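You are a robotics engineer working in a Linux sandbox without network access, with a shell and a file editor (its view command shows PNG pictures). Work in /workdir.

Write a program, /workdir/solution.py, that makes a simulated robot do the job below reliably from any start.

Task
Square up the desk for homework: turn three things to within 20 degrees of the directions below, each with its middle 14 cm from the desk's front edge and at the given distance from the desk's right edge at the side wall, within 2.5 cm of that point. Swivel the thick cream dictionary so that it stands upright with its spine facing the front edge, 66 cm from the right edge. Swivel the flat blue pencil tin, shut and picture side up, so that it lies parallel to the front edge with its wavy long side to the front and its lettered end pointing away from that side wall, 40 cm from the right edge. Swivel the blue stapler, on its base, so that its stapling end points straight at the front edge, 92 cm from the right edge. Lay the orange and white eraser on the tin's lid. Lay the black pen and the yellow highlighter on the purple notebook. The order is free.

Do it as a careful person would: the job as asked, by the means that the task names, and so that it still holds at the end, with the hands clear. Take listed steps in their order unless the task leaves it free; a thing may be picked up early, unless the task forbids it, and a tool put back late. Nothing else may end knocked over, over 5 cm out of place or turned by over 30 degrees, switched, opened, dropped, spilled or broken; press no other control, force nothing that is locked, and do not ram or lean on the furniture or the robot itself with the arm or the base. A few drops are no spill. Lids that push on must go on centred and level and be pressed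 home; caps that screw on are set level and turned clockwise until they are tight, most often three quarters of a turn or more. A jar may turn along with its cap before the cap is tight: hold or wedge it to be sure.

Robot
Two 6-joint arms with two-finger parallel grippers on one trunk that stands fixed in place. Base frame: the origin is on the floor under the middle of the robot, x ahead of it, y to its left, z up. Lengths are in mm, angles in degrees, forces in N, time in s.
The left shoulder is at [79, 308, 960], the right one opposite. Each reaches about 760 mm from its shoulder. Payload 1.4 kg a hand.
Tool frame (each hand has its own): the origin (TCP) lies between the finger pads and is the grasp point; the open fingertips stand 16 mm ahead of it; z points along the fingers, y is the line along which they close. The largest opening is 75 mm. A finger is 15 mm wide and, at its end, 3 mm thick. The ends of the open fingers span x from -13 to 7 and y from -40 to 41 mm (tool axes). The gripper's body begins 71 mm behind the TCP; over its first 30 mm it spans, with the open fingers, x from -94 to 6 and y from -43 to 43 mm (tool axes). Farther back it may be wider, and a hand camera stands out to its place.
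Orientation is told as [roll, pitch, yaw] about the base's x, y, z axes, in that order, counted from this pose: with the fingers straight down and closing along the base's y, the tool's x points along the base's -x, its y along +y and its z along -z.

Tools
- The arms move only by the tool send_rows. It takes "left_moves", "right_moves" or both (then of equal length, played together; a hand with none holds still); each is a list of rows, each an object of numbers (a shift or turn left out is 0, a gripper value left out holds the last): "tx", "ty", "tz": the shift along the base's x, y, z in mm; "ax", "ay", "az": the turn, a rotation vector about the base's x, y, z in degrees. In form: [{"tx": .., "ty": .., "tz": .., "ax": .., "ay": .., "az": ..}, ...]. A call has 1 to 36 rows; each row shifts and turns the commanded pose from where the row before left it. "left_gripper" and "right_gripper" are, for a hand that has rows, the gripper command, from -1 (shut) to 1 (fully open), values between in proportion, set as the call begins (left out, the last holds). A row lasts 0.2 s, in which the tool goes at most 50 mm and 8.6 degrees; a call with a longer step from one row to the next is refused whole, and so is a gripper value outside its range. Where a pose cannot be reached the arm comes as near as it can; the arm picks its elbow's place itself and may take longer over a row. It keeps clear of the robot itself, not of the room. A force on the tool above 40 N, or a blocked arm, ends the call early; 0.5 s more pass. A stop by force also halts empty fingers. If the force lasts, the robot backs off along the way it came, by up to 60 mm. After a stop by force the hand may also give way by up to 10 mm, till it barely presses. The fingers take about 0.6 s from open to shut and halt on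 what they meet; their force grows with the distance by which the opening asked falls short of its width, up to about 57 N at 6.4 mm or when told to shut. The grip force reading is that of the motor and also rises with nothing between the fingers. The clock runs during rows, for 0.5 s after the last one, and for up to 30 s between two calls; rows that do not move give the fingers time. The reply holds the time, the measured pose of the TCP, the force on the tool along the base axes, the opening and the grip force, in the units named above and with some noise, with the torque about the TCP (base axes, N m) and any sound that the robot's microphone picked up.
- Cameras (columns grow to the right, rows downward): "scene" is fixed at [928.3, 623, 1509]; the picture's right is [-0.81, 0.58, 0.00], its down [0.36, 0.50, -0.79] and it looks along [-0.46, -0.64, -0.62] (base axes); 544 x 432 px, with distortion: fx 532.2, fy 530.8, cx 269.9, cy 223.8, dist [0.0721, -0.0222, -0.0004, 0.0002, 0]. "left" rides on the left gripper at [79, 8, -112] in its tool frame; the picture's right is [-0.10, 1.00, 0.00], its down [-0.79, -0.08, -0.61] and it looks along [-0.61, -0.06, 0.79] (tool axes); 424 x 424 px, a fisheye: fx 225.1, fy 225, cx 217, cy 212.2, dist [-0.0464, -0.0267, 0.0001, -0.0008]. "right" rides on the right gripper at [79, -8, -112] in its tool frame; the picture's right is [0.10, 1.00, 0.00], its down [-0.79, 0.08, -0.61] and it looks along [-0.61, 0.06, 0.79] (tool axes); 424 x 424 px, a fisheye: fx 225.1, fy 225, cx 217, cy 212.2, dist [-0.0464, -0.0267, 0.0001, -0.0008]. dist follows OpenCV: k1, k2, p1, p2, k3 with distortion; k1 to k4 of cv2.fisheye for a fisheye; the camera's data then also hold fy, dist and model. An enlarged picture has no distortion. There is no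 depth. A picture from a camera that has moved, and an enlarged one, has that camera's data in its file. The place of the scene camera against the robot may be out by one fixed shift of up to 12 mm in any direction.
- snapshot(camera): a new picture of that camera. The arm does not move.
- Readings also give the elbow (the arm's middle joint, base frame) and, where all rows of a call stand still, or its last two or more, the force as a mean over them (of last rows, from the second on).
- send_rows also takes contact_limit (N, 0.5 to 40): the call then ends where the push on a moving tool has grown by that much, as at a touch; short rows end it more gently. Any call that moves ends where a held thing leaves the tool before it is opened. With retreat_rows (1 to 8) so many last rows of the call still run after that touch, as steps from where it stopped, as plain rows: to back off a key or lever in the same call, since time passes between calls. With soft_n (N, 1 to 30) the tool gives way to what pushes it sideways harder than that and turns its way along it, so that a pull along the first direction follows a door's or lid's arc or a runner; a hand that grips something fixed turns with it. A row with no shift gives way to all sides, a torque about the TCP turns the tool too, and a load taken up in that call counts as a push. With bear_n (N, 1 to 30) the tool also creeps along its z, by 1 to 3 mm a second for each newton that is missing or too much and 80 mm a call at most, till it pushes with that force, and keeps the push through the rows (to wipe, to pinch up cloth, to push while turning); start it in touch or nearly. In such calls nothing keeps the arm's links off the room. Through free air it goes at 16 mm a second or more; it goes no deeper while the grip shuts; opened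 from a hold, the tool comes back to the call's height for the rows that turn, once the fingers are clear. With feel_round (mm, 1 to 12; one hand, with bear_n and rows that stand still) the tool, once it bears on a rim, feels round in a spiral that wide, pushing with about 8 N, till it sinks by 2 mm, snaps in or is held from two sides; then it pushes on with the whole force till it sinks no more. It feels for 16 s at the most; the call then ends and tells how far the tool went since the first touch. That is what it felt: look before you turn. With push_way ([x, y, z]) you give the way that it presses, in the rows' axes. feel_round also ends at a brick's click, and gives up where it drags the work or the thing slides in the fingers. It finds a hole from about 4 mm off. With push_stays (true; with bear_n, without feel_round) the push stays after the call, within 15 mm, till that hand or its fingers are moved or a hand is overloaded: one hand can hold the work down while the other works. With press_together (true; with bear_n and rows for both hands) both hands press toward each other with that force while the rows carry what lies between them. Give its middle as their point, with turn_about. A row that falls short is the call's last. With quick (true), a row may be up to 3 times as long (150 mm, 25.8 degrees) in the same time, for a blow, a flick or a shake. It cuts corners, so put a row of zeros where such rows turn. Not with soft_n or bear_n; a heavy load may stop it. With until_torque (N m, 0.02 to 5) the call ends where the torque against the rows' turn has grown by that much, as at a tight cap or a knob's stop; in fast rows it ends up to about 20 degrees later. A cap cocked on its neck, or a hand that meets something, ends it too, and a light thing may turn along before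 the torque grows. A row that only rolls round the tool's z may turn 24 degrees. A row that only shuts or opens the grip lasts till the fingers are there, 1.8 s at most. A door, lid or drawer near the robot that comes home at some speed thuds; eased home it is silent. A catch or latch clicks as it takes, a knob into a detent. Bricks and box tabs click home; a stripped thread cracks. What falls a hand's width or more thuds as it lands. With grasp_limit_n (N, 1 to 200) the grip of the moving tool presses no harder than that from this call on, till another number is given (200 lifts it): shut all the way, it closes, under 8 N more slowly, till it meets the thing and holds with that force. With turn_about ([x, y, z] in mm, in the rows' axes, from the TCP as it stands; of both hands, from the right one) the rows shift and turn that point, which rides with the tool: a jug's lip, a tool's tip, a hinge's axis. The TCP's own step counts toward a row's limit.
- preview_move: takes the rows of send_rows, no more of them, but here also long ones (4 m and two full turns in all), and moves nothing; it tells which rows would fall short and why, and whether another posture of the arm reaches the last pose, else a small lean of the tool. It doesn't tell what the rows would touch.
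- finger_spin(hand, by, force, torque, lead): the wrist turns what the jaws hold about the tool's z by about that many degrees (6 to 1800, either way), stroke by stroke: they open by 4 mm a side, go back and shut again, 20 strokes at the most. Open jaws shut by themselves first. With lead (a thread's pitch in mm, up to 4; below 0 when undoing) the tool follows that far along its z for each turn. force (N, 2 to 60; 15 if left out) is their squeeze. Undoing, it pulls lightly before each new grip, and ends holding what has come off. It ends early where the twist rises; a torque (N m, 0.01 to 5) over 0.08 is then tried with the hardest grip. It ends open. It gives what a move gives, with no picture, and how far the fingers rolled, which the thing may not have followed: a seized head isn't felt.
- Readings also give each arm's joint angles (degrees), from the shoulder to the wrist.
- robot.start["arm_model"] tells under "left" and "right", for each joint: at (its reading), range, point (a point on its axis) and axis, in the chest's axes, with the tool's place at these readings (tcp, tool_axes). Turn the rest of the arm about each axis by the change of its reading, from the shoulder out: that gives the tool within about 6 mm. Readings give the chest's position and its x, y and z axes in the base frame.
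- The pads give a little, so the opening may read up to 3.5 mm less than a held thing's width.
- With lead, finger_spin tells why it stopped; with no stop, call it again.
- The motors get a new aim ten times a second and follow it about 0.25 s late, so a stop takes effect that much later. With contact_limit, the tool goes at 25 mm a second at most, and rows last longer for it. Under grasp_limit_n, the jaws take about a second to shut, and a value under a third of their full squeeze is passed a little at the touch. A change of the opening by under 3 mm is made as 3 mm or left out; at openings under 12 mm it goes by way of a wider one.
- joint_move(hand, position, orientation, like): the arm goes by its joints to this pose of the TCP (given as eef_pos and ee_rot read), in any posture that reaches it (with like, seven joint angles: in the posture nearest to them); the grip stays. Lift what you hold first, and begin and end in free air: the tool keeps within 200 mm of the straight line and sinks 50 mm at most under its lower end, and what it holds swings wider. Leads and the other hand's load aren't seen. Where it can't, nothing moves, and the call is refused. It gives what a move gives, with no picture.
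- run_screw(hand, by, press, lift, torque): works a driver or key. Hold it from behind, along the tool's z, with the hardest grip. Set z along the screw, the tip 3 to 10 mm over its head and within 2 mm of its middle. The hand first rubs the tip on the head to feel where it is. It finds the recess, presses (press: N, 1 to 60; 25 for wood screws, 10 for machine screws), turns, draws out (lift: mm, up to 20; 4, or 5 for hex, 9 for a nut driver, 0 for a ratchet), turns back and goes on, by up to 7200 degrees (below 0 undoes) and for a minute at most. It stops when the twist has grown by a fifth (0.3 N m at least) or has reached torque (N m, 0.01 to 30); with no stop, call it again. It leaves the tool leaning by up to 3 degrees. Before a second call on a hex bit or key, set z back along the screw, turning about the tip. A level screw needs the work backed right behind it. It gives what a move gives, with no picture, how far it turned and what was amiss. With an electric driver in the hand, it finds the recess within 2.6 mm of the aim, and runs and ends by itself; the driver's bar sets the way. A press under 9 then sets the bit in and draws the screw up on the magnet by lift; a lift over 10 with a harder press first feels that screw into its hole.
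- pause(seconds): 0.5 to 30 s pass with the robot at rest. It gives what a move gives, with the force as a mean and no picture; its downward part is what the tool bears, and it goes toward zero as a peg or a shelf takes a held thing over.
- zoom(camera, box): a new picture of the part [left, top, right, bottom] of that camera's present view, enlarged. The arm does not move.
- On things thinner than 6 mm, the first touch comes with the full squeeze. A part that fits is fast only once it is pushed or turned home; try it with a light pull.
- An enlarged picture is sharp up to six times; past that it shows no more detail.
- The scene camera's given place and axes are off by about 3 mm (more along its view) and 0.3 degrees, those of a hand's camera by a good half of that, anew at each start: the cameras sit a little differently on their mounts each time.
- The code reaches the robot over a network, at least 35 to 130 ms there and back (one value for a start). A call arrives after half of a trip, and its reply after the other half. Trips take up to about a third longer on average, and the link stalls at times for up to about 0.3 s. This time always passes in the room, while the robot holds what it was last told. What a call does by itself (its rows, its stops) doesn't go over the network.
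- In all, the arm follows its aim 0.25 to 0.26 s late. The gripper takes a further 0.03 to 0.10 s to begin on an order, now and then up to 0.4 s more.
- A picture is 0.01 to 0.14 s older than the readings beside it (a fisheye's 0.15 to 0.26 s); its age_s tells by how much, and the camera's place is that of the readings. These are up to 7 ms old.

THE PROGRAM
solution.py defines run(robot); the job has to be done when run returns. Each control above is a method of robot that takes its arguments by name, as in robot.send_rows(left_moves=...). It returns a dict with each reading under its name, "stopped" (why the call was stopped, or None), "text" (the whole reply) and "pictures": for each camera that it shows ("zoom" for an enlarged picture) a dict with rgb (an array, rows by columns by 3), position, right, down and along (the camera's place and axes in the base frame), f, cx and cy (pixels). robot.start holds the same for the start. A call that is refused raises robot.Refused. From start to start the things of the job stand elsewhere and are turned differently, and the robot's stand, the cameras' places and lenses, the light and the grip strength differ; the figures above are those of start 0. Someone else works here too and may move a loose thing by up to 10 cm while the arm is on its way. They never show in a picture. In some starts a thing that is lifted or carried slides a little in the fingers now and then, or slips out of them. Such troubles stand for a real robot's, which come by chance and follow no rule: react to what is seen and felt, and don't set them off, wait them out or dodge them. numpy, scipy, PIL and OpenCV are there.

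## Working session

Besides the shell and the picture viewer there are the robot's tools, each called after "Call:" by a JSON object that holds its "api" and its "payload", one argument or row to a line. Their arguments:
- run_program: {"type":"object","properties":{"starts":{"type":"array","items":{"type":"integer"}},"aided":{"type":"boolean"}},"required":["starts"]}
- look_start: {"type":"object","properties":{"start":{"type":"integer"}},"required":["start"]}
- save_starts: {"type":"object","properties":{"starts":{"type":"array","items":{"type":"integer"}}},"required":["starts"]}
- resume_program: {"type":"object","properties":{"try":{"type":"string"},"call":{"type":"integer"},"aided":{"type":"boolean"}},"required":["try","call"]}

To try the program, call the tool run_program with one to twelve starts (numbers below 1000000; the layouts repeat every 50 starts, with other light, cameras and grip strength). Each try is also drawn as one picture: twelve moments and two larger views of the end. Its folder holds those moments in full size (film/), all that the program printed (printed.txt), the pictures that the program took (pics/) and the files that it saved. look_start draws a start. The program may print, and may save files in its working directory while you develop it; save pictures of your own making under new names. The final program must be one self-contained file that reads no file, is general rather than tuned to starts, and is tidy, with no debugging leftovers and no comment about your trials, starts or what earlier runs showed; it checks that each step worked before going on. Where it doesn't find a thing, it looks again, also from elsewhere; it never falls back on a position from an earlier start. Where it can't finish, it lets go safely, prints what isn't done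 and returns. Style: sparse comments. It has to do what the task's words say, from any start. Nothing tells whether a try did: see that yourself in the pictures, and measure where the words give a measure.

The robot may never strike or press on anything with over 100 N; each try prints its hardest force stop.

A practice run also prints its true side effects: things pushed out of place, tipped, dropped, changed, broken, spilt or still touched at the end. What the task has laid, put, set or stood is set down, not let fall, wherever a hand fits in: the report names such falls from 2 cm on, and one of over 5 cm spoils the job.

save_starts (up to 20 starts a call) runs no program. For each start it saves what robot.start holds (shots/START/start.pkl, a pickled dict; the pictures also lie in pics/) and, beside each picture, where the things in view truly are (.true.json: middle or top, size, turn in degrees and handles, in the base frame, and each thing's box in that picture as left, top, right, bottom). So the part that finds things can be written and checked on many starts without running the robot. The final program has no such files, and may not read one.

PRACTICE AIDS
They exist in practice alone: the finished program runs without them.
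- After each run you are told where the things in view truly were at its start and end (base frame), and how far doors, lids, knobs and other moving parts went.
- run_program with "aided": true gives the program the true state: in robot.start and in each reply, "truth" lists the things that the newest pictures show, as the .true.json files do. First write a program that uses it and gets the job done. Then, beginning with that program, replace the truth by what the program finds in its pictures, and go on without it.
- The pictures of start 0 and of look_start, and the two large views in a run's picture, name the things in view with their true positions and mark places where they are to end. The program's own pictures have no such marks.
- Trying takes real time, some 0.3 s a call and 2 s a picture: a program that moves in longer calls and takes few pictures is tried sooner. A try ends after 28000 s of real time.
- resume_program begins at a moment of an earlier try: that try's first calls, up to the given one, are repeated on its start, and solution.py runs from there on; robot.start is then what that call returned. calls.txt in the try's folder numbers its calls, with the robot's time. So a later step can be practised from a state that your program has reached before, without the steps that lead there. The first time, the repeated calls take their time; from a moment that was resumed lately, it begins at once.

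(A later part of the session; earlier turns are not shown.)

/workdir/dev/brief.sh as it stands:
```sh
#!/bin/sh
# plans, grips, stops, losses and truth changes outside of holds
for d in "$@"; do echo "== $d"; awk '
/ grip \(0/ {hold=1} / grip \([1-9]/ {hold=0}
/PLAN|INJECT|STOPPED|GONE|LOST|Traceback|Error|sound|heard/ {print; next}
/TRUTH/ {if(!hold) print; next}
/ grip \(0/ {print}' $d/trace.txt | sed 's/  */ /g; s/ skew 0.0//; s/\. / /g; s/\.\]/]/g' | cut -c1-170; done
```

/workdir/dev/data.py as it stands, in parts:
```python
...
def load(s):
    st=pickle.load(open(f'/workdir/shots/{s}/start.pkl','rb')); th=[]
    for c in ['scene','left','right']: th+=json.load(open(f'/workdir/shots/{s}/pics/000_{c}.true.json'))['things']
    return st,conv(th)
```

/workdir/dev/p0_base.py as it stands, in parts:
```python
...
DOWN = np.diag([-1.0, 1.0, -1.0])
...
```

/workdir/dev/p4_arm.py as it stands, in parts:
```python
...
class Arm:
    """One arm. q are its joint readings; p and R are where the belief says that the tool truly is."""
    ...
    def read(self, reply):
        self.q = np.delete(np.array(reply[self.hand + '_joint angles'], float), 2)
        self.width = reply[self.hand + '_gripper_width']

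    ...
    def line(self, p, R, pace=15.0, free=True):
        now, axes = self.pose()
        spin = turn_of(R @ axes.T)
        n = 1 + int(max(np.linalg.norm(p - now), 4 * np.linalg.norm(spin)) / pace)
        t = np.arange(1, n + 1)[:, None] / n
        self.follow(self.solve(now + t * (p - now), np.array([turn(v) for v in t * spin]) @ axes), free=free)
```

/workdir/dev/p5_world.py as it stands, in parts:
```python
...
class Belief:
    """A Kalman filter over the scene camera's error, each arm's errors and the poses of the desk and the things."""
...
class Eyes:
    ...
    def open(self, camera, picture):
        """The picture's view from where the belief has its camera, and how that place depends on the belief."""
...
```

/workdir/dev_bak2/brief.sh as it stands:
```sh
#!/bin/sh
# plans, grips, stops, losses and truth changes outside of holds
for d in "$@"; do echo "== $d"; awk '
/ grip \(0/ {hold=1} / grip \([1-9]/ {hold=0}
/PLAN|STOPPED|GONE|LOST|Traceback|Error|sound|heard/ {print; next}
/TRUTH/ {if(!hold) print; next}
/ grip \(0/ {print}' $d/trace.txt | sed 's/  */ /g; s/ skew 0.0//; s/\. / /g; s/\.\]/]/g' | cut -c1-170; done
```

View /workdir/runs/013_start103/film.png

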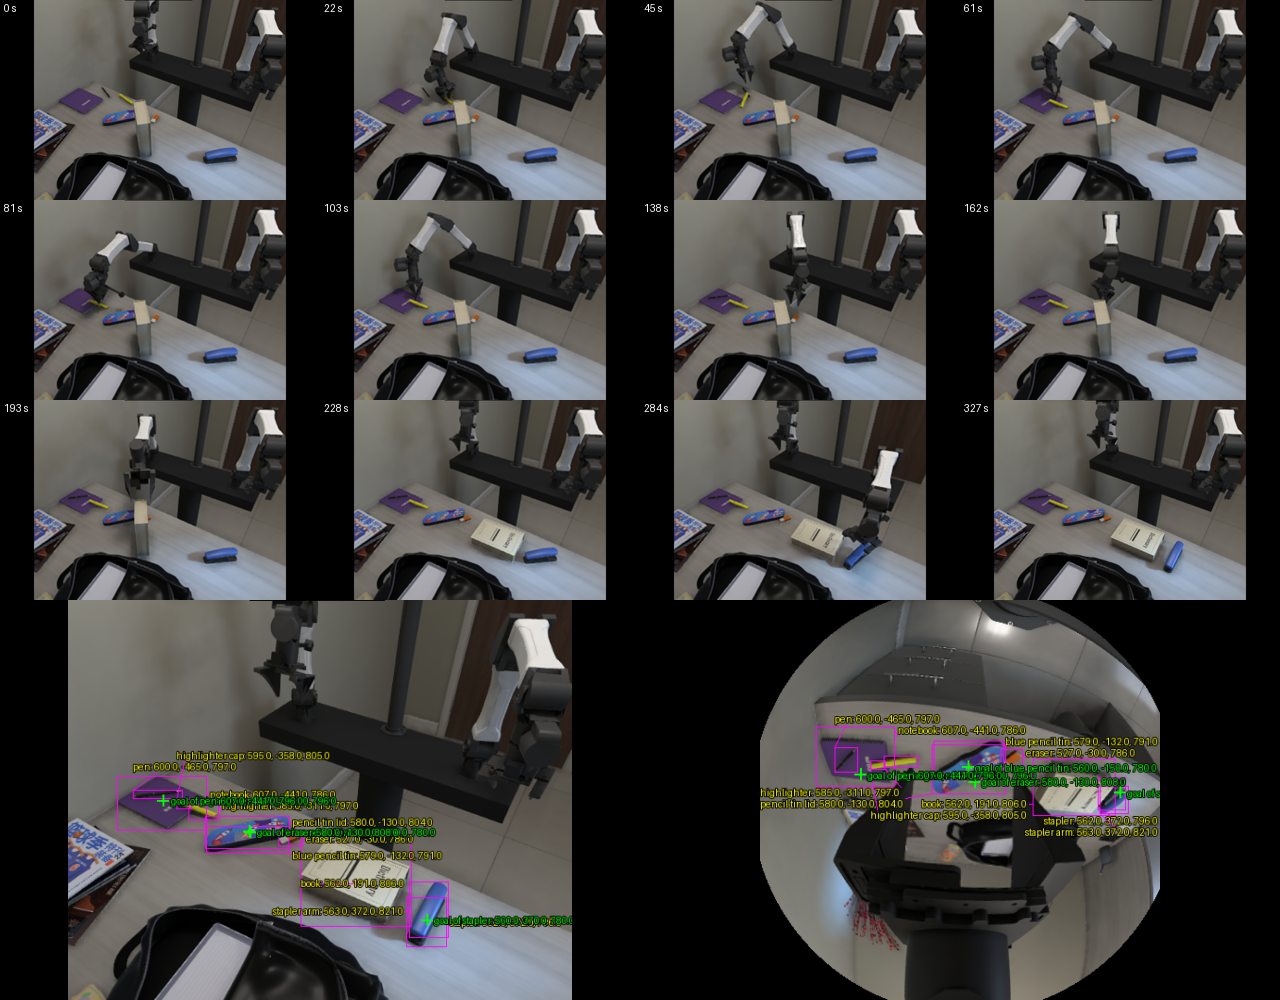

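```bash
cd /workdir; awk '$1>=118 && $1<=137' runs/013_start103/trace.txt | sed 's/  */ /g' | cut -c1-200; echo; awk '$1>=141 && $1<=160' runs/013_start100/trace.txt | sed 's/  */ /g' | cut -c1-200
```

```text
118 look right boo*:0.86/64 [661. 55.8 39.4 0. ] dz 316.2
118 PLAN book right lean 70 tip [-24. 0. 175.] skew 0.0 cost 4.0 [661. 55.8 39.4 0. ] -> [556.1 101. 0.1 0. ]
119 move r 3 err [ 3.6 7. 34.2] dq [ 0.4 -1.2 -1.2 -3.1 -0. 0.3] F [-10. -4. -3.] w 74.8 
120 look right boo*:0.84/73 [660.8 53.4 39.3 0. ] dz 312.4
121 move r 6 err [-0.1 1.7 23.7] dq [ 0.2 -2.5 2.2 -3.5 0.1 -0.3] F [-2. -1. 1.] w 74.8 
122 look right boo*:0.86/67 sta:0.66/13 [660.5 52.1 39.6 0. ] dz 256.0
123 move r 1 err [-0.1 2. 20.7] dq [ 0.2 -2.2 2. -3.3 0.1 0.2] F [-1. 0. 2.] w 74.8 
124 move r 1 err [ 1. -0.4 13.6] dq [-0.1 -1.5 1.5 -2.4 -0.3 -0.1] F [-1. -0. -0.] w 74.8 
125 move r 1 err [ 0.2 1.3 12. ] dq [ 0.2 -1.4 1.5 -2.3 0.3 -0. ] F [-8. -4. -1.] w 74.8 
126 move r 5 err [-1.1 -0.9 4.6] dq [-0.1 -1.4 2.6 -2.7 -0.4 0.2] F [-2. -0. 2.] w 74.8 
127 move r 5 err [-3.1 -2.6 4.2] dq [-0. -2. 3.9 -3.5 0.2 0.1] F [-0. 1. 2.] w 74.8 
128 look right boo:0.87/107 sta:0.76/29 dz 184.2
129 grip (0, 200) 51.8 50.6
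130 move r 4 err [-0.1 1.7 2.2] dq [ 0.1 -0.4 1.3 -2.2 0. 0.5] F [-2. -0. -2.] w 51.8 load 2.8
131 TRUTH book [662. 56. 887. 38.] -> [593. 75. 891. 6.]
132 TRUTH book [593. 75. 891. 6.] -> [573. 83. 892. 0.]
132 move r 47 err [ 9.5 -9.6 5.6] dq [ 0.1 1.3 0.1 -5.8 4. -13.2] F [-4. -8. -6.] w 51.8 load 5.5
133 TRUTH book [573. 83. 892. 0.] -> [571. 87. 891. 5.]
133 move r 4 err [-0.1 6.3 -3.9] dq [ 0.7 0.3 3.6 -9. -1.1 -11.5] F [ 4. 5. -3.] w 51.8 
134 TRUTH book [571. 87. 891. 5.] -> [571. 91. 890. 5.]
134 grip (75,) 75.1 0.3
135 TRUTH book [571. 91. 890. 5.] -> [570. 100. 889. 5.]
135 move r 5 err [5.2 2. 5.3] dq [ 0.1 -0.1 3.1 -8.9 -1.3 -12.7] F [ 1. -0. -2.] w 74.8 
136 TRUTH book [570. 100. 889. 5.] -> [562. 191. 806. 5.]
136 move r 3 err [ 6.6 1.2 11.3] dq [ 0.1 0.2 1.3 -7.4 -0.5 -13.7] F [6. 7. 0.] w 74.8 
137 GONE {'book'}
137 look right boo*:0.31/110 [577.6 59.3 1.1 0. ] dz 290.6

141 look left boo*:0.88/171 not:0.98/22 tin:0.98/51 sta:0.99/26 hig:0.92/9 era:0.10/11 pen:0.55/7 [509.4 100.1 -0.5 0. ] dz 287.7
141 PLAN stapler left lean 15 tip [20. 0. 4.] skew 0.0 cost 0.5 [484.8 345.4 310. 0. ] -> [509. 369.8 359.9 0. ]
141 PLAN stapler left lean 15 tip [20. 0. 4.] skew 0.0 cost 0.6 [561.6 360.7 310.3 0. ] -> [509. 369.8 359.9 0. ]
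141 INJECT moved stapler [484.8 345.4 310. 0. ] believed [561.6 360.7 310.3 0. ]
142 move l 21 err [-36. -34.2 149.6] dq [ 1.5 -11.8 -13.6 15.5 -4.8 9.9] F [ 2. -0. 1.] w 74.8 
143 look left des:0.97/56 boo:0.88/123 not:0.32/9 sta*:0.96/36 hig:0.99/9 [482.8 347.7 309.6 0. ] dz 280.8
143 PLAN stapler left lean 15 tip [20. 0. 4.] skew 0.0 cost 0.5 [482.8 347.7 309.6 0. ] -> [508.5 369.8 360. 0. ]
144 move l 8 err [ 39.2 -23.7 151.9] dq [ 0.8 8.2 -46.3 28.7 -5. 10.7] F [5. 0. 2.] w 74.8 
145 look left des:0.97/58 boo:0.85/127 not:0.30/10 sta*:0.95/38 hig:0.99/9 [483.3 347.4 309.7 0. ] dz 280.8
146 move l 14 err [ 10.6 -25. 204.5] dq [ 0.8 -0.9 -44.5 34.6 -4.9 10.6] F [-5. -1. -6.] w 74.8 
147 look left des:0.96/56 boo:0.87/123 not:0.45/12 sta*:0.97/35 hig:0.98/17 [482.6 347.1 309.8 0. ] dz 288.8
148 move l 1 err [ 0.3 -22.6 189.9] dq [ 0.5 -1.6 -40.6 35.1 -4.7 10.1] F [9. 0. 4.] w 74.8 
149 move l 1 err [ -7.9 -19.4 184. ] dq [ 0.1 -2.6 -37.9 35.3 -4.6 9.3] F [-7. -0. -7.] w 74.8 
150 move l 1 err [-14. -17.3 176.8] dq [ -0.1 -3.3 -35.3 35.1 -4.4 8.5] F [7. 0. 2.] w 74.8 
151 move l 26 err [ -0.2 -17.1 224.3] dq [ -0. -4.2 -44.3 39.9 -4.3 9.2] F [-11. -1. -10.] w 74.8 
151 PLAN stapler left lean 15 tip [20. 0. 4.] skew 0.0 cost 0.5 [482.6 347.1 309.8 0. ] -> [508.4 369.7 360. 0. ]
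152 move l 8 err [ 32.2 -13.9 155.5] dq [ -0.2 6.7 -44.9 29.2 -4.3 9.4] F [-7. -1. -6.] w 74.8 
153 look left des:0.98/60 boo:0.84/122 not:0.30/10 sta*:0.97/42 hig:0.98/12 [482.3 347.6 309.8 0. ] dz 285.1
154 move l 14 err [ 4.5 -16.6 205.2] dq [ -0.1 -2.1 -42.9 35.1 -4.3 9.5] F [-0. -1. -2.] w 74.8 
155 look left des:0.97/59 boo:0.88/122 not:0.33/11 sta*:0.96/40 hig:0.97/17 [482.9 348.1 309.8 0. ] dz 289.3
156 move l 1 err [ -3.5 -16.7 191.1] dq [ -0.1 -2.4 -39.7 35.3 -4.3 9.3] F [ 0. -0. -2.] w 74.8 
157 move l 1 err [-13.5 -16.4 185.2] dq [ 0.1 -3.7 -36.6 35.6 -3.6 8.3] F [-1. 0. -2.] w 74.8 
158 move l 1 err [-20.9 -13.7 178.2] dq [ -0.2 -4.7 -33.6 35.3 -3.3 7.9] F [6. 0. 2.] w 74.8 
159 move l 26 err [ -7.9 -12.7 224.9] dq [ -0.2 -5.7 -42.3 40.2 -3.3 8.1] F [-8. -2. -8.] w 74.8 
159 PLAN stapler left lean 15 tip [20. 0. 4.] skew 0.0 cost 0.5 [482.9 348.1 309.8 0. ] -> [508.7 369.7 359.9 0. ]
160 move l 7 err [ 24. -10.1 158. ] dq [ -0.2 5. -43. 29.7 -3.3 8.1] F [-7. -1. -6.] w 74.8 
```

```bash
cd /workdir; sh dev/brief.sh runs/013_start112 runs/013_start108 | grep -v "look scene" | cut -c1-140; cat dev/rp.py
```

```text
== runs/013_start112
5 PLAN highlighter right lean 25 tip [0 0 0] cost 1.7 [ 455.4 -223.8 79.6 0 ] -> [ 613.4 -426.7 1.7 13 ]
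14 grip (0, 25) 16.2 22.5
15 INJECT drop highlighter 17 35
23 PLAN highlighter right lean 25 tip [0 0 0] cost 1.3 [ 545.4 -341 33.4 13 ] -> [ 609.6 -380.6 2 13 ]
32 grip (0, 25) 16.2 21.1
40 PLAN pen right lean 25 tip [0 0 0] cost 4.3 [ 484.6 -438.9 67.5 0 ] -> [ 612.6 -432.1 181.6 13 ]
40 PLAN pen right lean 35 tip [0 0 0] cost 6.0 [ 484.6 -438.9 67.5 0 ] -> [ 656.6 -434.6 179.2 13 ]
40 INJECT moved notebook [ 611.9 -407.1 91.6 0 ] believed [ 656.9 -409.6 89.2 0 ]
50 grip (0, 25) 8.9 35.5
51 INJECT drop pen 19 36
56 PLAN pen right lean 30 tip [25 0 0] cost 5.9 [ 557.7 -438.5 118.4 0 ] -> [ 656.5 -434.3 179.2 13 ]
58 look right des:0.96/46 not:0.91/106 hig:0.58/40 LOST ['pen'] dz 82.4
63 PLAN eraser right lean 30 tip [0 0 0] cost 0.9 [531.3 -8 23.4 0 ] -> [ 598.8 -183.6 -40 25 ]
71 TRUTH eraser [541 -3 786 23] -> [542 0 786 23]
71 grip (0, 25) 21.4 21.4
72 INJECT drop eraser 21 24
80 PLAN book right lean 75 tip [-24 0 175] cost 4.2 [652.5 170.2 45.1 0 ] -> [561.8 105.2 -0.1 0 ]
80 PLAN book right lean 70 tip [-24 0 175] cost 4.1 [611.4 191.4 50.6 0 ] -> [561.8 105.2 -0.1 0 ]
80 INJECT moved book [652.5 170.2 45.1 0 ] believed [611.4 191.4 50.6 0 ]
82 PLAN book right lean 85 tip [-12 0 175] cost 4.4 [653.6 177 45.3 0 ] -> [561.5 105.1 -0.1 0 ]
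93 grip (0, 200) 52.1 56.9
94 INJECT drop book 18 36
101 PLAN book left lean 60 tip [-24 0 175] cost 3.5 [631.5 142.8 28.6 0 ] -> [561.5 105.2 -0.1 0 ]
107 GONE {'highlighter'}
110 look left boo*:0.85/135 sta:1.00/18 LOST ['highlighter'] [632.4 142.8 29.2 0 ] dz 285.0
116 PLAN stapler left lean 15 tip [-10 0 4] cost 0.7 [542.2 327.1 310 0 ] -> [561.8 365.3 359.9 0 ]
116 PLAN stapler left lean 20 tip [20 0 4] cost 0.8 [535.6 413.5 310.7 0 ] -> [561.8 365.3 359.9 0 ]
116 INJECT moved stapler [542.2 327.1 310 0 ] believed [535.6 413.5 310.7 0 ]
119 PLAN stapler left lean 15 tip [-10 0 4] cost 0.7 [541.5 327.7 309.6 0 ] -> [562.1 365.4 359.8 0 ]
128 grip (0, 25) 37.6 22.9
128 INJECT drop stapler 17 22
133 PLAN stapler left lean 15 tip [-10 0 4] cost 0.3 [557.7 356.2 -10.5 0 ] -> [561.9 365.4 -0.2 0 ]
143 grip (0, 25) 37.6 22.4
149 PLAN book left lean 55 tip [-24 0 175] cost 3.5 [629.6 143.5 29.1 0 ] -> [560.6 105.5 -0.1 0 ]
159 grip (0, 200) 51.8 56.9
169 PLAN tin right lean 15 tip [-60 2 5] cost 2.8 [ 599.6 -183.5 319.8 0 ] -> [ 519.6 -143.5 294.8 0 ]
169 PLAN tin right lean 30 tip [-60 2 5] cost 5.3 [ 630.9 -155 323.9 0 ] -> [ 550.9 -155 298.9 0 ]
169 INJECT moved tin [ 599.6 -183.5 319.8 0 ] believed [ 630.9 -155 323.9 0 ]
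172 PLAN tin right lean 40 tip [-60 2 5] cost 10.0 [ 598.8 -183.5 319.8 0 ] -> [ 518.8 -143.5 294.8 0 ]
181 PLAN tin right lean 40 tip [-60 2 5] cost 10.3 [ 599.1 -183.7 319.8 0 ] -> [ 519.1 -143.7 294.8 0 ]
190 PLAN tin right lean 40 tip [-60 2 5] cost 10.2 [ 598.9 -183.8 319.8 0 ] -> [ 518.9 -143.8 294.8 0 ]
200 PLAN tin right lean 40 tip [-60 2 5] cost 10.4 [ 599.1 -183.7 319.8 0 ] -> [ 519.1 -143.7 294.8 0 ]
209 PLAN tin right lean 40 tip [-60 2 5] cost 10.7 [ 599.5 -184.3 319.7 0 ] -> [ 519.5 -144.3 294.7 0 ]
219 PLAN tin right lean 40 tip [-60 2 5] cost 10.7 [ 599.9 -184.3 319.7 0 ] -> [ 519.9 -144.3 294.7 0 ]
228 PLAN tin left lean 45 tip [-60 2 5] cost 12.7 [ 602 -184.6 319.5 0 ] -> [ 522 -144.6 294.5 0 ]
237 TRUTH tin [ 599 -181 791 -40] -> [ 601 -183 791 -40]
237 TRUTH eraser [ 602 -171 811 -33] -> [ 604 -173 811 -33]
237 grip (0, 25) 63.4 20.2
237 INJECT drop tin 12 36
242 PLAN eraser right lean 40 tip [0 4 0] cost 5.9 [ 623.5 -139.4 -28.7 25 ] -> [ 584.4 -182.3 -47.2 25 ]
246 PLAN tin right lean 15 tip [-60 2 5] cost 3.4 [ 582.1 -182.5 -47.2 0 ] -> [ 502.1 -142.5 -72.2 0 ]
256 PLAN none ['tin']
261 PLAN none ['tin']
== runs/013_start108
5 PLAN highlighter right lean 25 tip [0 0 0] cost 0.8 [ 449.6 -219.3 78.6 0 ] -> [ 616.7 -408.2 10.6 13 ]
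14 grip (0, 25) 16.5 22.1
15 INJECT drop highlighter 22 33
23 PLAN highlighter right lean 25 tip [0 4 0] cost 5.6 [ 573.6 -341.1 15.3 0 ] -> [ 615.3 -410.5 10.4 13 ]
32 TRUTH highlighter [ 584 -346 788 -75] -> [ 583 -344 789 -74]
32 grip (0, 25) 16.2 23.5
40 PLAN stapler left lean 25 tip [-10 0 4] cost 1.2 [554.7 488.8 310 0 ] -> [557 373.7 360.2 0 ]
40 PLAN pen right lean 35 tip [ 0 -3 0] cost 6.3 [ 453.1 -377.1 93 0 ] -> [ 619.1 -461.4 175.5 13 ]
40 PLAN stapler left lean 35 tip [-55 0 4] skew 12.0 cost 3.7 [623.6 511.1 328.3 0 ] -> [557 373.7 360.2 0 ]
40 INJECT moved stapler [554.7 488.8 310 0 ] believed [614.2 498.8 316.3 0 ]
43 PLAN stapler left lean 25 tip [-10 0 4] cost 1.4 [555.7 489.2 309.8 0 ] -> [558.5 373.7 360.1 0 ]
54 grip (0, 25) 37.6 25.2
54 INJECT drop stapler 9 36
59 PLAN stapler left lean 25 tip [-10 0 4] cost 1.0 [552.8 484.4 -44.8 0 ] -> [558.9 373.2 0 0 ]
67 grip (0, 25) 37.6 25.4
76 PLAN pen right lean 35 tip [ 0 -3 0] cost 6.3 [ 453.6 -378.2 92.9 0 ] -> [ 619.4 -462.5 175.5 13 ]
76 PLAN pen right lean 25 tip [0 0 0] cost 1.6 [ 453.6 -378.2 92.9 0 ] -> [ 628.1 -403.1 177.4 13 ]
76 INJECT moved notebook [ 621.4 -437.6 190.5 0 ] believed [ 629.2 -378.1 192.4 0 ]
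79 PLAN pen right lean 30 tip [ 0 -3 0] cost 5.3 [ 453 -379.7 92.7 0 ] -> [ 617 -459.6 175.8 13 ]
88 TRUTH pen [ 455 -376 785 92] -> [ 461 -377 785 93]
88 grip (0, 25) 8.6 27.4
89 INJECT drop pen 10 36
94 PLAN tin right lean 5 tip [-60 2 5] cost 6.6 [ 577.4 -126.5 319.9 0 ] -> [ 552.5 -147.4 277 0 ]
94 PLAN tin right lean 5 tip [25 2 5] cost 1.5 [ 526.2 -142.7 316.6 0 ] -> [ 558.5 -147.4 270 0 ]
94 INJECT moved tin [ 577.4 -126.5 319.9 0 ] believed [ 526.2 -142.7 316.6 0 ]
96 PLAN tin right lean 25 tip [25 2 5] cost 7.0 [ 576 -127.5 320 0 ] -> [ 552.5 -147.4 277 0 ]
104 grip (0, 25) 66.3 24.3
104 INJECT drop tin 11 22
108 TRUTH tin [ 567 -144 791 -63] -> [ 556 -148 791 -66]
109 PLAN tin right lean 25 tip [-60 2 5] cost 1.4 [ 556.1 -142.6 -66.1 0 ] -> [ 560.8 -147 -90 0 ]
121 grip (0, 25) 62.7 25.3
125 TRUTH tin [ 561 -151 791 -88] -> [ 559 -152 791 -87]
126 TRUTH tin [ 559 -152 791 -87] -> [ 548 -157 791 -82]
127 PLAN tin right lean 30 tip [-60 2 5] cost 0.5 [ 548 -150.3 277.8 0 ] -> [ 560.9 -147.2 270.1 0 ]
137 grip (0, 25) 62.4 26.0
142 PLAN book right lean 55 tip [-40 0 175] cost 8.6 [487 116.9 45 0 ] -> [560.9 106.8 0.1 0 ]
142 PLAN eraser right lean 30 tip [0 0 0] cost 1.7 [483.5 10.3 -1.6 0 ] -> [ 560.5 -147.1 89.9 25 ]
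142 PLAN eraser right lean 30 tip [0 0 0] cost 1.6 [483.5 10.3 -1.6 0 ] -> [ 560.5 -147.1 89.9 25 ]
142 PLAN eraser right lean 30 tip [0 0 0] cost 1.6 [483.5 10.3 -1.6 0 ] -> [ 560.5 -147.1 89.9 25 ]
142 PLAN eraser right lean 45 tip [0 0 0] skew 12.0 cost 4.8 [483.4 11.5 10.4 0 ] -> [ 560.5 -147.1 89.9 25 ]
142 PLAN eraser right lean 45 tip [0 0 0] cost 3.2 [483.5 10.3 -1.6 0 ] -> [ 560.5 -147.1 89.9 25 ]
142 PLAN eraser right lean 50 tip [0 0 0] cost 4.2 [483.5 10.3 -1.6 0 ] -> [ 560.5 -147.1 89.9 25 ]
142 PLAN eraser right lean 35 tip [0 0 0] cost 2.3 [483.5 10.3 -1.6 0 ] -> [ 560.5 -147.1 89.9 25 ]
142 PLAN eraser right lean 20 tip [0 0 0] cost 1.3 [483.5 10.3 -1.6 0 ] -> [ 560.5 -147.1 89.9 25 ]
142 PLAN eraser right lean 40 tip [0 0 0] cost 2.4 [483.5 10.3 -1.6 0 ] -> [ 560.5 -147.1 89.9 25 ]
142 PLAN eraser right lean 20 tip [0 0 0] cost 1.3 [483.5 10.3 -1.6 0 ] -> [ 560.5 -147.1 89.9 25 ]
142 PLAN eraser right lean 45 tip [0 0 0] cost 3.6 [483.5 10.3 -1.6 0 ] -> [ 560.5 -147.1 89.9 25 ]
142 PLAN eraser right lean 20 tip [0 0 0] cost 1.3 [483.5 10.3 -1.6 0 ] -> [ 560.5 -147.1 89.9 25 ]
142 PLAN eraser right lean 40 tip [0 0 0] cost 2.3 [483.5 10.3 -1.6 0 ] -> [ 560.5 -147.1 89.9 25 ]
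142 PLAN eraser right lean 20 tip [0 0 0] cost 1.3 [483.5 10.3 -1.6 0 ] -> [ 560.5 -147.1 89.9 25 ]
142 PLAN eraser right lean 30 tip [0 0 0] cost 1.6 [483.5 10.3 -1.6 0 ] -> [ 560.5 -147.1 89.9 25 ]
142 PLAN eraser right lean 50 tip [0 0 0] skew 12.0 cost 5.9 [483.4 11.7 10.4 0 ] -> [ 560.5 -147.1 89.9 25 ]
142 PLAN eraser right lean 45 tip [0 0 0] cost 2.9 [483.5 10.3 -1.6 0 ] -> [ 560.5 -147.1 89.9 25 ]
142 PLAN eraser right lean 45 tip [0 0 0] cost 3.1 [483.5 10.3 -1.6 0 ] -> [ 560.5 -147.1 89.9 25 ]
142 PLAN eraser right lean 45 tip [0 0 0] skew 12.0 cost 4.8 [483.4 11.5 10.4 0 ] -> [ 560.5 -147.1 89.9 25 ]
142 PLAN eraser right lean 20 tip [0 0 0] cost 1.3 [483.5 10.3 -1.6 0 ] -> [ 560.5 -147.1 89.9 25 ]
142 PLAN eraser right lean 50 tip [0 0 0] cost 4.4 [483.5 10.3 -1.6 0 ] -> [ 560.5 -147.1 89.9 25 ]
142 PLAN eraser right lean 40 tip [0 0 0] cost 2.3 [483.5 10.3 -1.6 0 ] -> [ 560.5 -147.1 89.9 25 ]
142 PLAN eraser right lean 20 tip [0 0 0] cost 1.3 [483.5 10.3 -1.6 0 ] -> [ 560.5 -147.1 89.9 25 ]
142 PLAN eraser right lean 25 tip [0 0 0] cost 1.4 [483.5 10.3 -1.6 0 ] -> [ 560.5 -147.1 89.9 25 ]
142 PLAN eraser right lean 35 tip [0 0 0] cost 1.9 [483.5 10.3 -1.6 0 ] -> [ 560.5 -147.1 89.9 25 ]
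142 PLAN eraser right lean 45 tip [0 0 0] cost 3.4 [483.5 10.3 -1.6 0 ] -> [ 560.5 -147.1 89.9 25 ]
153 grip (0, 200) 51.8 52.0
154 INJECT drop book 30 36
160 PLAN eraser right lean 15 tip [0 0 0] skew -12.0 cost 4.1 [483.4 10.4 -13.6 0 ] -> [ 560.4 -146.9 89.9 25 ]
171 PLAN eraser right lean 15 tip [0 0 0] skew -12.0 cost 4.4 [481.6 12.6 -15 0 ] -> [ 560.8 -147.1 89.9 25 ]
182 grip (0, 25) 0.0 12.0
186 PLAN eraser right lean 15 tip [0 0 0] skew -12.0 cost 4.2 [480.9 12.4 -15.4 0 ] -> [ 560.3 -147 90.1 25 ]
196 TRUTH eraser [472 7 786 177] -> [469 2 786 165]
196 grip (0, 25) 21.4 22.3
197 INJECT drop eraser 27 36
203 TRUTH eraser [ 536 -100 811 -126] -> [508 -89 791 -94]
204 TRUTH tin [ 560 -154 791 -90] -> [ 552 -151 791 -85]
205 GONE {'eraser'}
206 GONE {'pen', 'eraser'}
211 PLAN pen right lean 30 tip [ 0 -3 0] cost 5.0 [ 459 -418.4 103.9 0 ] -> [ 623.7 -458.1 175.6 13 ]
213 look right des:0.95/48 not:0.97/64 hig:0.97/40 pen*:0.81/33 LOST ['eraser'] [ 459.2 -419.5 104.2 0 ] dz 54.3
214 TRUTH pen [ 454 -416 785 104] -> [ 456 -422 785 71]
215 GONE {'pen'}
215 look right des:0.98/43 not:0.93/58 hig:0.84/45 pen*:0.16/45 LOST ['eraser'] [ 459.2 -419.5 104.2 0 ] dz 19.1
216 GONE {'pen'}
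216 look right des:0.98/43 not:0.92/57 hig:0.81/45 pen*:0.16/44 LOST ['eraser'] [ 459.3 -419.4 104.2 0 ] dz 19.2
219 look right des:0.95/55 not:0.94/61 tin:0.97/10 hig:0.98/37 pen*:0.80/44 LOST ['eraser'] [ 461.1 -407 72.2 0 ] dz 64.8
224 PLAN book left lean 35 tip [-12 0 175] cost 1.4 [520.1 140.1 16.8 0 ] -> [559.5 114 0.1 0 ]
227 look left des:0.98/21 boo*:0.84/128 tin:0.95/22 sta:0.86/34 LOST ['eraser'] [521.5 139.6 16.8 0 ] dz 287.1
229 look left boo*:0.93/140 tin:0.98/22 sta:0.89/36 LOST ['eraser'] [521.8 140 16.8 0 ] dz 241.1
235 look left des:1.00/22 boo:0.82/160 tin:0.94/26 sta:0.84/38 LOST ['eraser'] dz 187.0
236 grip (0, 200) 51.8 52.2
245 look left boo*:0.86/126 not:0.88/19 tin:0.95/49 sta:0.91/24 hig:0.97/9 LOST ['eraser'] [563.2 114.7 0.7 0 ] dz 286.8
251 PLAN pen right lean 30 tip [ 0 -3 0] cost 5.7 [ 461.6 -408.1 72.1 0 ] -> [ 623.8 -458.6 175.7 13 ]
253 look right des:0.97/51 not:0.98/69 hig:0.93/35 pen*:0.74/56 LOST ['eraser'] [ 460.5 -408.8 71.5 0 ] dz 75.3
255 look right des:0.98/45 not:0.98/81 hig:0.76/43 pen*:0.72/47 LOST ['eraser'] [ 452.5 -430.2 70.5 0 ] dz 32.9
258 look right des:0.98/48 not:0.98/67 hig:0.94/33 pen*:0.83/43 LOST ['eraser'] [ 453.2 -430.1 70.8 0 ] dz 77.5
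263 PLAN pen right lean 30 tip [ 0 -3 0] cost 5.5 [ 453.7 -429.2 71 0 ] -> [ 623.7 -458.6 175.7 13 ]
265 look right des:0.98/46 not:0.97/65 hig:0.99/29 pen*:0.79/56 LOST ['eraser'] [ 453.7 -429.9 70.9 0 ] dz 80.4
267 look right des:0.99/43 not:0.99/80 hig:0.82/37 pen*:0.72/59 LOST ['eraser'] [ 452.9 -429.6 70.6 0 ] dz 35.9
271 look right des:0.99/43 not:0.96/76 hig:0.65/33 pen:0.68/57 LOST ['eraser'] dz 19.4
272 grip (0, 25) 8.9 30.1
276 look right not*:0.78/149 hig:0.77/70 LOST ['eraser'] [ 622.4 -437.2 11 0 ] dz 40.9
281 look right not:0.74/144 tin:0.96/13 hig:0.99/57 pen*:0.82/48 LOST ['eraser'] [ 622.4 -456.8 176.2 13 ] dz 89.1
286 PLAN none ['eraser']
294 PLAN none ['eraser']
from vis import *
import sys
class R0:
    def __init__(s,st): s.start=st
def state(run,call):
    """worker with the belief as it was before the picture of this call, and that picture's view"""
    log,views=pickle.load(open(run+'/log.pkl','rb'))
    w=Worker(R0(log[0][2])); b=w.belief
    v=[v for v in views if v[0]<call][-1]
    b.x=v[6].copy(); b.level={n:p[3] for n,p in v[4].items()}; b.held=v[5]
    if len(v)>7: b.P=v[7].astype(float); b.sure=dict(v[8])
    else:
        b.P=b.P*0.05; b.sure={n:3 for n in b.level}
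    wv=w.eyes.open('scene',w.eyes.pictures['scene']); w.eyes.seam=(placed(np.array([170.0,0,0]),b['desk'])-wv.pos)@wv.R
    for n,kw,r in log[:call+1]:
        for a in w.arms.values():
            if a.hand+'_joint angles' in r: a.read(r)
    n,kw,r=log[call]; view=None
    if n in('zoom','snapshot'): view=w.eyes.open(kw['camera'],r['pictures']['zoom' if n=='zoom' else kw['camera']])
    return w,view,log,views
def after(run,call,k=2):
    """the picture of this call with the marks as they were believed after it"""
    w,view,log,views=state(run,call); v=[v for v in views if v[0]==call][-1]; view.pos,view.R=v[2],v[3]
    return draw(view,[Mark(n,p[:3],p[3]) for n,p in v[4].items()],k)
if __name__=='__main__':
    calls=[int(a) for a in sys.argv[2:]]
    cv2.imwrite('../v/m.png',tile([after(sys.argv[1],c,2 if len(calls)<3 else 1) for c in calls],min(3,len(calls))))
```

```bash
cd /workdir; awk '$1>=113 && $1<=141' runs/013_start100/trace.txt | grep -v look | sed 's/  */ /g' | cut -c1-160; cd dev; python3 - <<'E'
import pickle
log,_=pickle.load(open('../runs/013_start100/log.pkl','rb'))
for i in (117,142):
    print(i,log[i][0],{k:(len(v) if isinstance(v,list) else v) for k,v in log[i][1].items()}); print(log[i][2]['text'][:1200]); print(list(log[i][2]))
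E
```

```text
113 grip (0, 200) 51.9 57.0
114 move l 4 err [-0.3 -0.6 1. ] dq [ 0.1 0. -0.2 0.2 0.1 0. ] F [ 1. -2. -0.] w 51.9 load 2.8
115 TRUTH book [562. 111. 888. 37.] -> [537. 97. 888. 13.]
116 TRUTH book [537. 97. 888. 13.] -> [515. 92. 889. -1.]
116 move l 50 err [ 5.3 -7.2 4.4] dq [ 0. 0.3 -0.2 -2.1 -1. 0.5] F [ 2. -3. -6.] w 51.9 load 5.5
116 INJECT drop book 3 10
118 move l 4 err [ 0.1 0.3 -0.5] dq [-0.1 0. 0.1 -0.1 -0.2 -0.1] F [ 7. -4. -5.] w 51.9 
119 TRUTH book [514. 93. 889. -1.] -> [514. 88. 887. -1.]
119 grip (75,) 74.8 0.0
120 move l 2 err [12. 0.9 39.1] dq [-0.3 -1.8 -1.6 -3.6 1.3 -0.9] F [-0. -0. -3.] w 74.8 
121 move l 3 err [10.6 1.3 30.2] dq [-0.2 -0.8 -1.8 -3. 1.6 -1.2] F [ 2. -1. -1.] w 74.8 
122 PLAN book left lean 35 tip [ 0. 0. 175.] skew 0.0 cost 0.3 [520.2 92.3 -1.2 0. ] -> [508.5 109.1 -0.1 0. ]
123 move l 10 err [ 6.5 2.9 22.5] dq [-0.2 -0.4 -3.3 0.4 1.6 0.8] F [-5. 3. -5.] w 74.8 
125 move l 5 err [ 1.5 0.5 15.2] dq [ 0.2 -1.8 0.5 -1.4 0.9 -0.3] F [-4. 2. -1.] w 74.8 
127 move l 1 err [ 1.1 0.9 11.7] dq [-0. -1. -0.5 -0.1 0.5 0.4] F [-6. 5. -3.] w 74.8 
128 move l 1 err [-1.6 1.4 1.8] dq [-0. -0.7 0.7 -0.2 0.1 -0.1] F [ 1. -1. 2.] w 74.8 
129 move l 1 err [ 0.8 -0.8 4.6] dq [-0. 0. -0.9 0.4 -0.1 0.1] F [-6. 3. -3.] w 74.8 
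130 move l 4 err [0.3 1.7 0.7] dq [-0.1 -0.6 0.9 -0.8 0.2 -0.1] F [ 4. -3. 1.] w 74.8 
131 move l 4 err [ -4.4 2.3 -10.6] dq [ 0.1 -0.4 2.6 -1.4 0.2 0. ] F [ 0. -0. -0.] w 74.8 
133 grip (0, 200) 51.9 57.1
134 move l 4 err [0.9 1. 1.3] dq [-0.1 -0.7 1.1 -1.3 0.1 -0.2] F [ 5. -3. 0.] w 51.9 load 2.8
135 TRUTH book [514. 89. 888. -1.] -> [511. 94. 888. -1.]
135 move l 4 err [ 2. -5.1 -7.5] dq [ 0.2 0.4 1.3 -2.4 -0.7 0.1] F [ 6. -4. -5.] w 51.9 load 5.5
136 TRUTH book [511. 94. 888. -1.] -> [508. 99. 888. 0.]
136 move l 6 err [ 1.7 -6.6 -7.1] dq [ 0.3 0.5 1.1 -2.2 -0.8 0.2] F [ 6. -5. -5.] w 51.9 load 5.5
137 move l 4 err [-1.8 -1.4 -2.4] dq [ 0.2 -0.3 1. -0.8 -0.1 0.1] F [ 7. -4. 1.] w 51.9 
138 TRUTH book [507. 99. 888. 0.] -> [508. 96. 887. 0.]
138 grip (75,) 74.8 0.0
139 move l 7 err [ 0.6 -0.1 3.2] dq [ 0. -0.3 0. -0.3 0.1 0.2] F [-3. 2. -2.] w 74.8 
140 move l 3 err [ 3.7 -1.2 3.8] dq [ 0.1 1.1 -2.3 1. 0.5 0.2] F [-4. 2. -5.] w 74.8 
141 PLAN stapler left lean 15 tip [20. 0. 4.] skew 0.0 cost 0.5 [484.8 345.4 310. 0. ] -> [509. 369.8 359.9 0. ]
141 PLAN stapler left lean 15 tip [20. 0. 4.] skew 0.0 cost 0.6 [561.6 360.7 310.3 0. ] -> [509. 369.8 359.9 0. ]
141 INJECT moved stapler [484.8 345.4 310. 0. ] believed [561.6 360.7 310.3 0. ]
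117 send_rows {'left_moves': 3}
t: 200.1
left_eef_pos: [494.7, 91.7, 980.6]
left_ee_rot: [-8.7, -54.1, 5.6]
left_force: [4.7, -4.4, -4.0]
left_torque: [-0.08, 0.25, 0.05]
left_gripper_width: 51.9
left_finger_force: 56.7
left_joint angles: [30.8, 12.1, 0.0, 105.3, 10.8, 110.7, 21.8]
left_elbow: [124.9, 261.1, 1217.9]
right_eef_pos: [331.0, -217.9, 1005.0]
right_ee_rot: [0.3, -0.5, 0.5]
right_force: [2.2, 1.1, 0.5]
right_torque: [0.03, -0.02, 0.04]
right_gripper_width: 75.1
right_finger_force: 0.1
right_joint angles: [14.6, 11.5, 0.0, 86.0, 81.9, 89.8, 14.2]
right_elbow: [130.0, -281.9, 1218.9]
left joints allow a turn about the tool's z of: [140.0, -90.0]
chest position: [0.1, -0.1, 959.8]
chest axes: [[1.0, 0.0, -0.0001], [0.0, 1.0, 0.0], [0.0001, 0.0, 1.0]]
['stopped', 'text', 't', 'left_eef_pos', 'left_ee_rot', 'left_force', 'left_torque', 'left_gripper_width', 'left_finger_force', 'left_joint angles', 'left_elbow', 'right_eef_pos', 'right_ee_rot', 'right_force', 'right_torque', 'right_gripper_width', 'right_finger_force', 'right_joint angles', 'right_elbow', "left joints allow a turn about the tool's z of", 'chest position', 'chest axes', 'truth', 'pictures']
142 send_rows {'left_moves': 22, 'left_gripper': 1.0}
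t: 236.6
left_eef_pos: [509.6, 304.9, 1066.5]
left_ee_rot: [3.2, -28.1, -44.1]
left_force: [2.2, -0.4, 1.1]
left_torque: [0.09, -0.51, 0.06]
left_gripper_width: 74.8
left_finger_force: 0.0
left_joint angles: [-3.5, 33.9, 0.0, 40.6, 83.3, 72.0, -43.3]
left_elbow: [227.1, 309.9, 1179.1]
left hand out of reach, approached as far as the arm can: row 15 (row 15: joint 4 at its end (1 is at the shoulder); short by 8.0 mm and 2.0 degrees)
right_eef_pos: [330.6, -218.3, 1005.1]
right_ee_rot: [0.3, -0.5, 0.4]
right_force: [1.1, 0.8, 0.2]
right_torque: [0.02, 0.01, 0.04]
right_gripper_width: 75.1
right_finger_force: 0.1
right_joint angles: [14.6, 11.4, 0.0, 86.1, 81.9, 89.9, 14.2]
right_elbow: [130.0, -281.9, 1218.9]
left joints allow a turn about the tool's z of: [70.0, 0.0]
chest position: [-0.0, -0.1, 959.8]
chest axes: [[1.0, 0.0, 0.0], [0.0, 1.0, 0.0], [0.0, 0.0, 1.0]]
['stopped', 'text', 't', 'left_eef_pos', 'left_ee_rot', 'left_force', 'left_torque', 'left_gripper_width', 'left_finger_force', 'left_joint angles', 'left_elbow', 'left hand out of reach, approached as far as the arm can', 'right_eef_pos', 'right_ee_rot', 'right_force', 'right_torque', 'right_gripper_width', 'right_finger_force', 'right_joint angles', 'right_elbow', "left joints allow a turn about the tool's z of", 'chest position', 'chest axes', 'truth', 'pictures']
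```

```bash
cd /workdir/dev; cat p0_base.py p1_shapes.py p2_view.py p3_find.py p4_arm.py p5_world.py > ../solution.py; cat >> ../solution.py <<'E'

def run(robot):
    np.set_printoptions(suppress=True, precision=1, linewidth=200)
    b=Belief(); arm=Arm(robot,'left',b)
    def rows(steps,**k):
        r=robot.send_rows(left_moves=[dict(zip(('tx','ty','tz','ax','ay','az'),map(float,s))) for s in steps],**k)
        arm.read(r); print('  pos',r['left_eef_pos'],r['left_ee_rot'],'F',r['left_force'],r['stopped'],[ (k,v) for k,v in r.items() if 'reach' in k]); return np.array(r['left_eef_pos'])
    Z=[0]*6
    def wiggle():
        rows([[0,0,15]]*2+[Z]); rows([[0,0,-15]]*2+[Z])
    arm.line(np.array([420,200,850.]),DOWN); print('aim',arm.aim[0])
    rows([Z]); wiggle()
    print('contact stop: 80 down asked'); rows([[0,0,-8]]*10,contact_limit=15); rows([Z]*3); print('up 50'); rows([[0,0,10]]*5+[Z]); wiggle()
    print('force stop'); rows([[0,0,-12]]*18); rows([Z]*3); print('up 50'); rows([[0,0,10]]*5+[Z]); wiggle()
    print('joint move'); r=robot.joint_move(hand='left',position=[420,200,900],orientation=[0,0,0]); print(r['left_eef_pos'],r['left_ee_rot'],r['t']); rows([Z]); wiggle()
    print('out of reach'); rows([[0,0,40]]*8+[Z]); rows([[0,0,-40]]*4+[Z])
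    print('joint move'); r=robot.joint_move(hand='left',position=[420,200,950],orientation=[0,0,0]); print(r['left_eef_pos'],r['left_ee_rot'],r['t']); 
    print('out of reach and back in one call'); rows([[0,0,40]]*7+[[0,0,-40]]*7+[Z])
    r=robot.joint_move(hand='left',position=r['left_eef_pos'],orientation=r['left_ee_rot']); print(r['left_eef_pos'],r['left_ee_rot'],r['t']); 
E
```

```text
(no output)
```

Call:
{"api": "run_program", "payload": {
  "starts": [0],
  "aided": true
}}

```text
start 0: the program ran to its end; ended at 34 s after 23 calls; force stops 1, the hardest at 42 N; side effects: none; picture: runs/014_start0/film.png
truly, at the start (base frame, mm): book middle [553.0, 93.0, 887.0], turned -45.0 degrees; desk front strip top [505.0, 140.0, 780.0], turned -90.0 degrees; stapler middle [484.0, 342.0, 796.0], turned -50.0 degrees; highlighter middle [405.0, -219.0, 788.0], turned -100.0 degrees; notebook middle [578.0, -407.0, 786.0], turned -94.0 degrees; blue pencil tin middle [529.0, -132.0, 791.0], turned -40.0 degrees; eraser middle [395.0, -7.0, 786.0], turned 3.0 degrees; pen middle [414.0, -422.0, 785.0], turned 70.0 degrees; highlighter cap middle [396.0, -267.0, 788.0], turned -101.0 degrees; stapler arm middle [485.0, 341.0, 821.0], turned to -0.0 degrees (shut 0.0, open 9.0); pencil tin lid middle [530.0, -130.0, 804.0], turned to -0.0 degrees (shut 0.0, open 130.0)
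truly, at the end (base frame, mm): book middle [553.0, 93.0, 887.0], turned -45.0 degrees; desk front strip top [505.0, 140.0, 780.0], turned -90.0 degrees; stapler middle [484.0, 342.0, 796.0], turned -50.0 degrees; highlighter middle [405.0, -219.0, 788.0], turned -100.0 degrees; notebook middle [578.0, -407.0, 786.0], turned -94.0 degrees; blue pencil tin middle [529.0, -132.0, 791.0], turned -40.0 degrees; eraser middle [395.0, -7.0, 786.0], turned 3.0 degrees; pen middle [414.0, -422.0, 785.0], turned 70.0 degrees; stapler arm middle [485.0, 341.0, 821.0], turned to -0.0 degrees (shut 0.0, open 9.0); highlighter cap middle [396.0, -267.0, 788.0], turned -101.0 degrees; pencil tin lid middle [530.0, -130.0, 804.0], turned to -0.0 degrees (shut 0.0, open 130.0); backpack zip pull middle [754.0, 121.0, 859.0], turned to 25.0 degrees (shut 0.0, open 175.0)
truly, parts that move: stapler arm turns from 0 (shut) to 9 (open) degrees: -0 at the start, -0 to -0 on the way, -0 at the end; pencil tin lid turns from 0 (shut) to 130 (open) degrees: -0 at the start, -0 to -0 on the way, -0 at the end; backpack zip pull turns from 0 (shut) to 175 (open) degrees: 25 at the start, 25 to 25 on the way, 25 at the end
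aim [423.3 198.  848.4]
  pos [422.1, 199.0, 850.8] [-0.3, -0.2, -0.1] F [-5.3, 2.3, -0.5] None []
  pos [421.3, 198.8, 871.7] [-0.1, 0.6, 0.3] F [0.2, 0.4, -2.6] None []
  pos [426.2, 197.5, 853.8] [-0.5, -1.3, 0.3] F [-0.1, 0.0, 2.1] None []
contact stop: 80 down asked
  pos [427.4, 197.0, 794.4] [-0.8, -1.3, 0.2] F [-0.7, 0.7, 11.5] None []
  pos [427.4, 197.0, 794.4] [-0.8, -1.3, 0.3] F [-1.7, 1.4, 11.3] None []
up 50
  pos [419.8, 198.9, 812.7] [-0.3, 0.6, 0.3] F [-0.1, -0.5, -2.0] None []
  pos [421.5, 198.4, 842.9] [-0.3, 0.4, 0.3] F [0.6, -0.2, -2.8] None []
  pos [426.7, 197.1, 826.4] [-0.8, -1.4, 0.3] F [-0.3, 0.3, 2.6] None []
force stop
  pos [414.9, 199.5, 794.5] [-1.7, 2.8, 0.2] F [-0.4, 1.4, 5.6] stopped in row 12 (left hand): the force on the tool passed its limit at 42 N (the readings are from after the stop); the commanded pose is now the measured one []
  pos [414.9, 199.4, 794.6] [-1.7, 2.8, 0.2] F [-1.5, 0.4, 5.1] None []
up 50
  pos [422.8, 197.6, 827.8] [-1.9, 1.4, 0.2] F [0.0, 0.0, -1.4] None []
  pos [423.5, 197.6, 858.4] [-1.9, 1.3, 0.2] F [0.2, 0.4, -1.2] None []
  pos [429.0, 196.2, 841.3] [-2.4, -0.5, 0.2] F [0.1, 0.7, 1.2] None []
joint move
[418.3, 201.0, 894.0] [-0.3, 1.0, 0.1] 25.8
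  pos [418.4, 200.9, 893.9] [-0.3, 1.0, 0.1] F [0.5, 0.4, -2.2] None []
  pos [418.9, 201.4, 922.6] [-0.2, 1.0, 0.1] F [0.2, -0.9, -1.7] None []
  pos [419.9, 201.2, 898.5] [-0.2, 0.3, 0.0] F [2.7, 0.5, 0.9] None []
out of reach
  pos [430.1, 198.6, 990.9] [-1.1, -3.3, 0.1] F [-3.2, 1.6, -3.3] None [('left hand out of reach, approached as far as the arm can', 'row 3 (row 3: joint 4 at its end (1 is at the shoulder); short by 30.0 mm and 0.0 degrees)')]
  pos [422.6, 197.7, 834.7] [-0.5, -0.9, 0.0] F [1.3, 0.1, 0.8] None []
joint move
[419.1, 200.3, 945.8] [-0.2, 0.2, 0.1] 32.5
out of reach and back in one call
  pos [429.7, 197.3, 991.2] [-1.1, -3.4, 0.1] F [-6.4, 0.7, -3.8] None [('left hand out of reach, approached as far as the arm can', 'row 2 (row 2: joint 4 at its end (1 is at the shoulder); short by 40.0 mm and 0.0 degrees)')]
[419.3, 199.3, 941.3] [-0.2, 0.8, 0.1] 34.3
```

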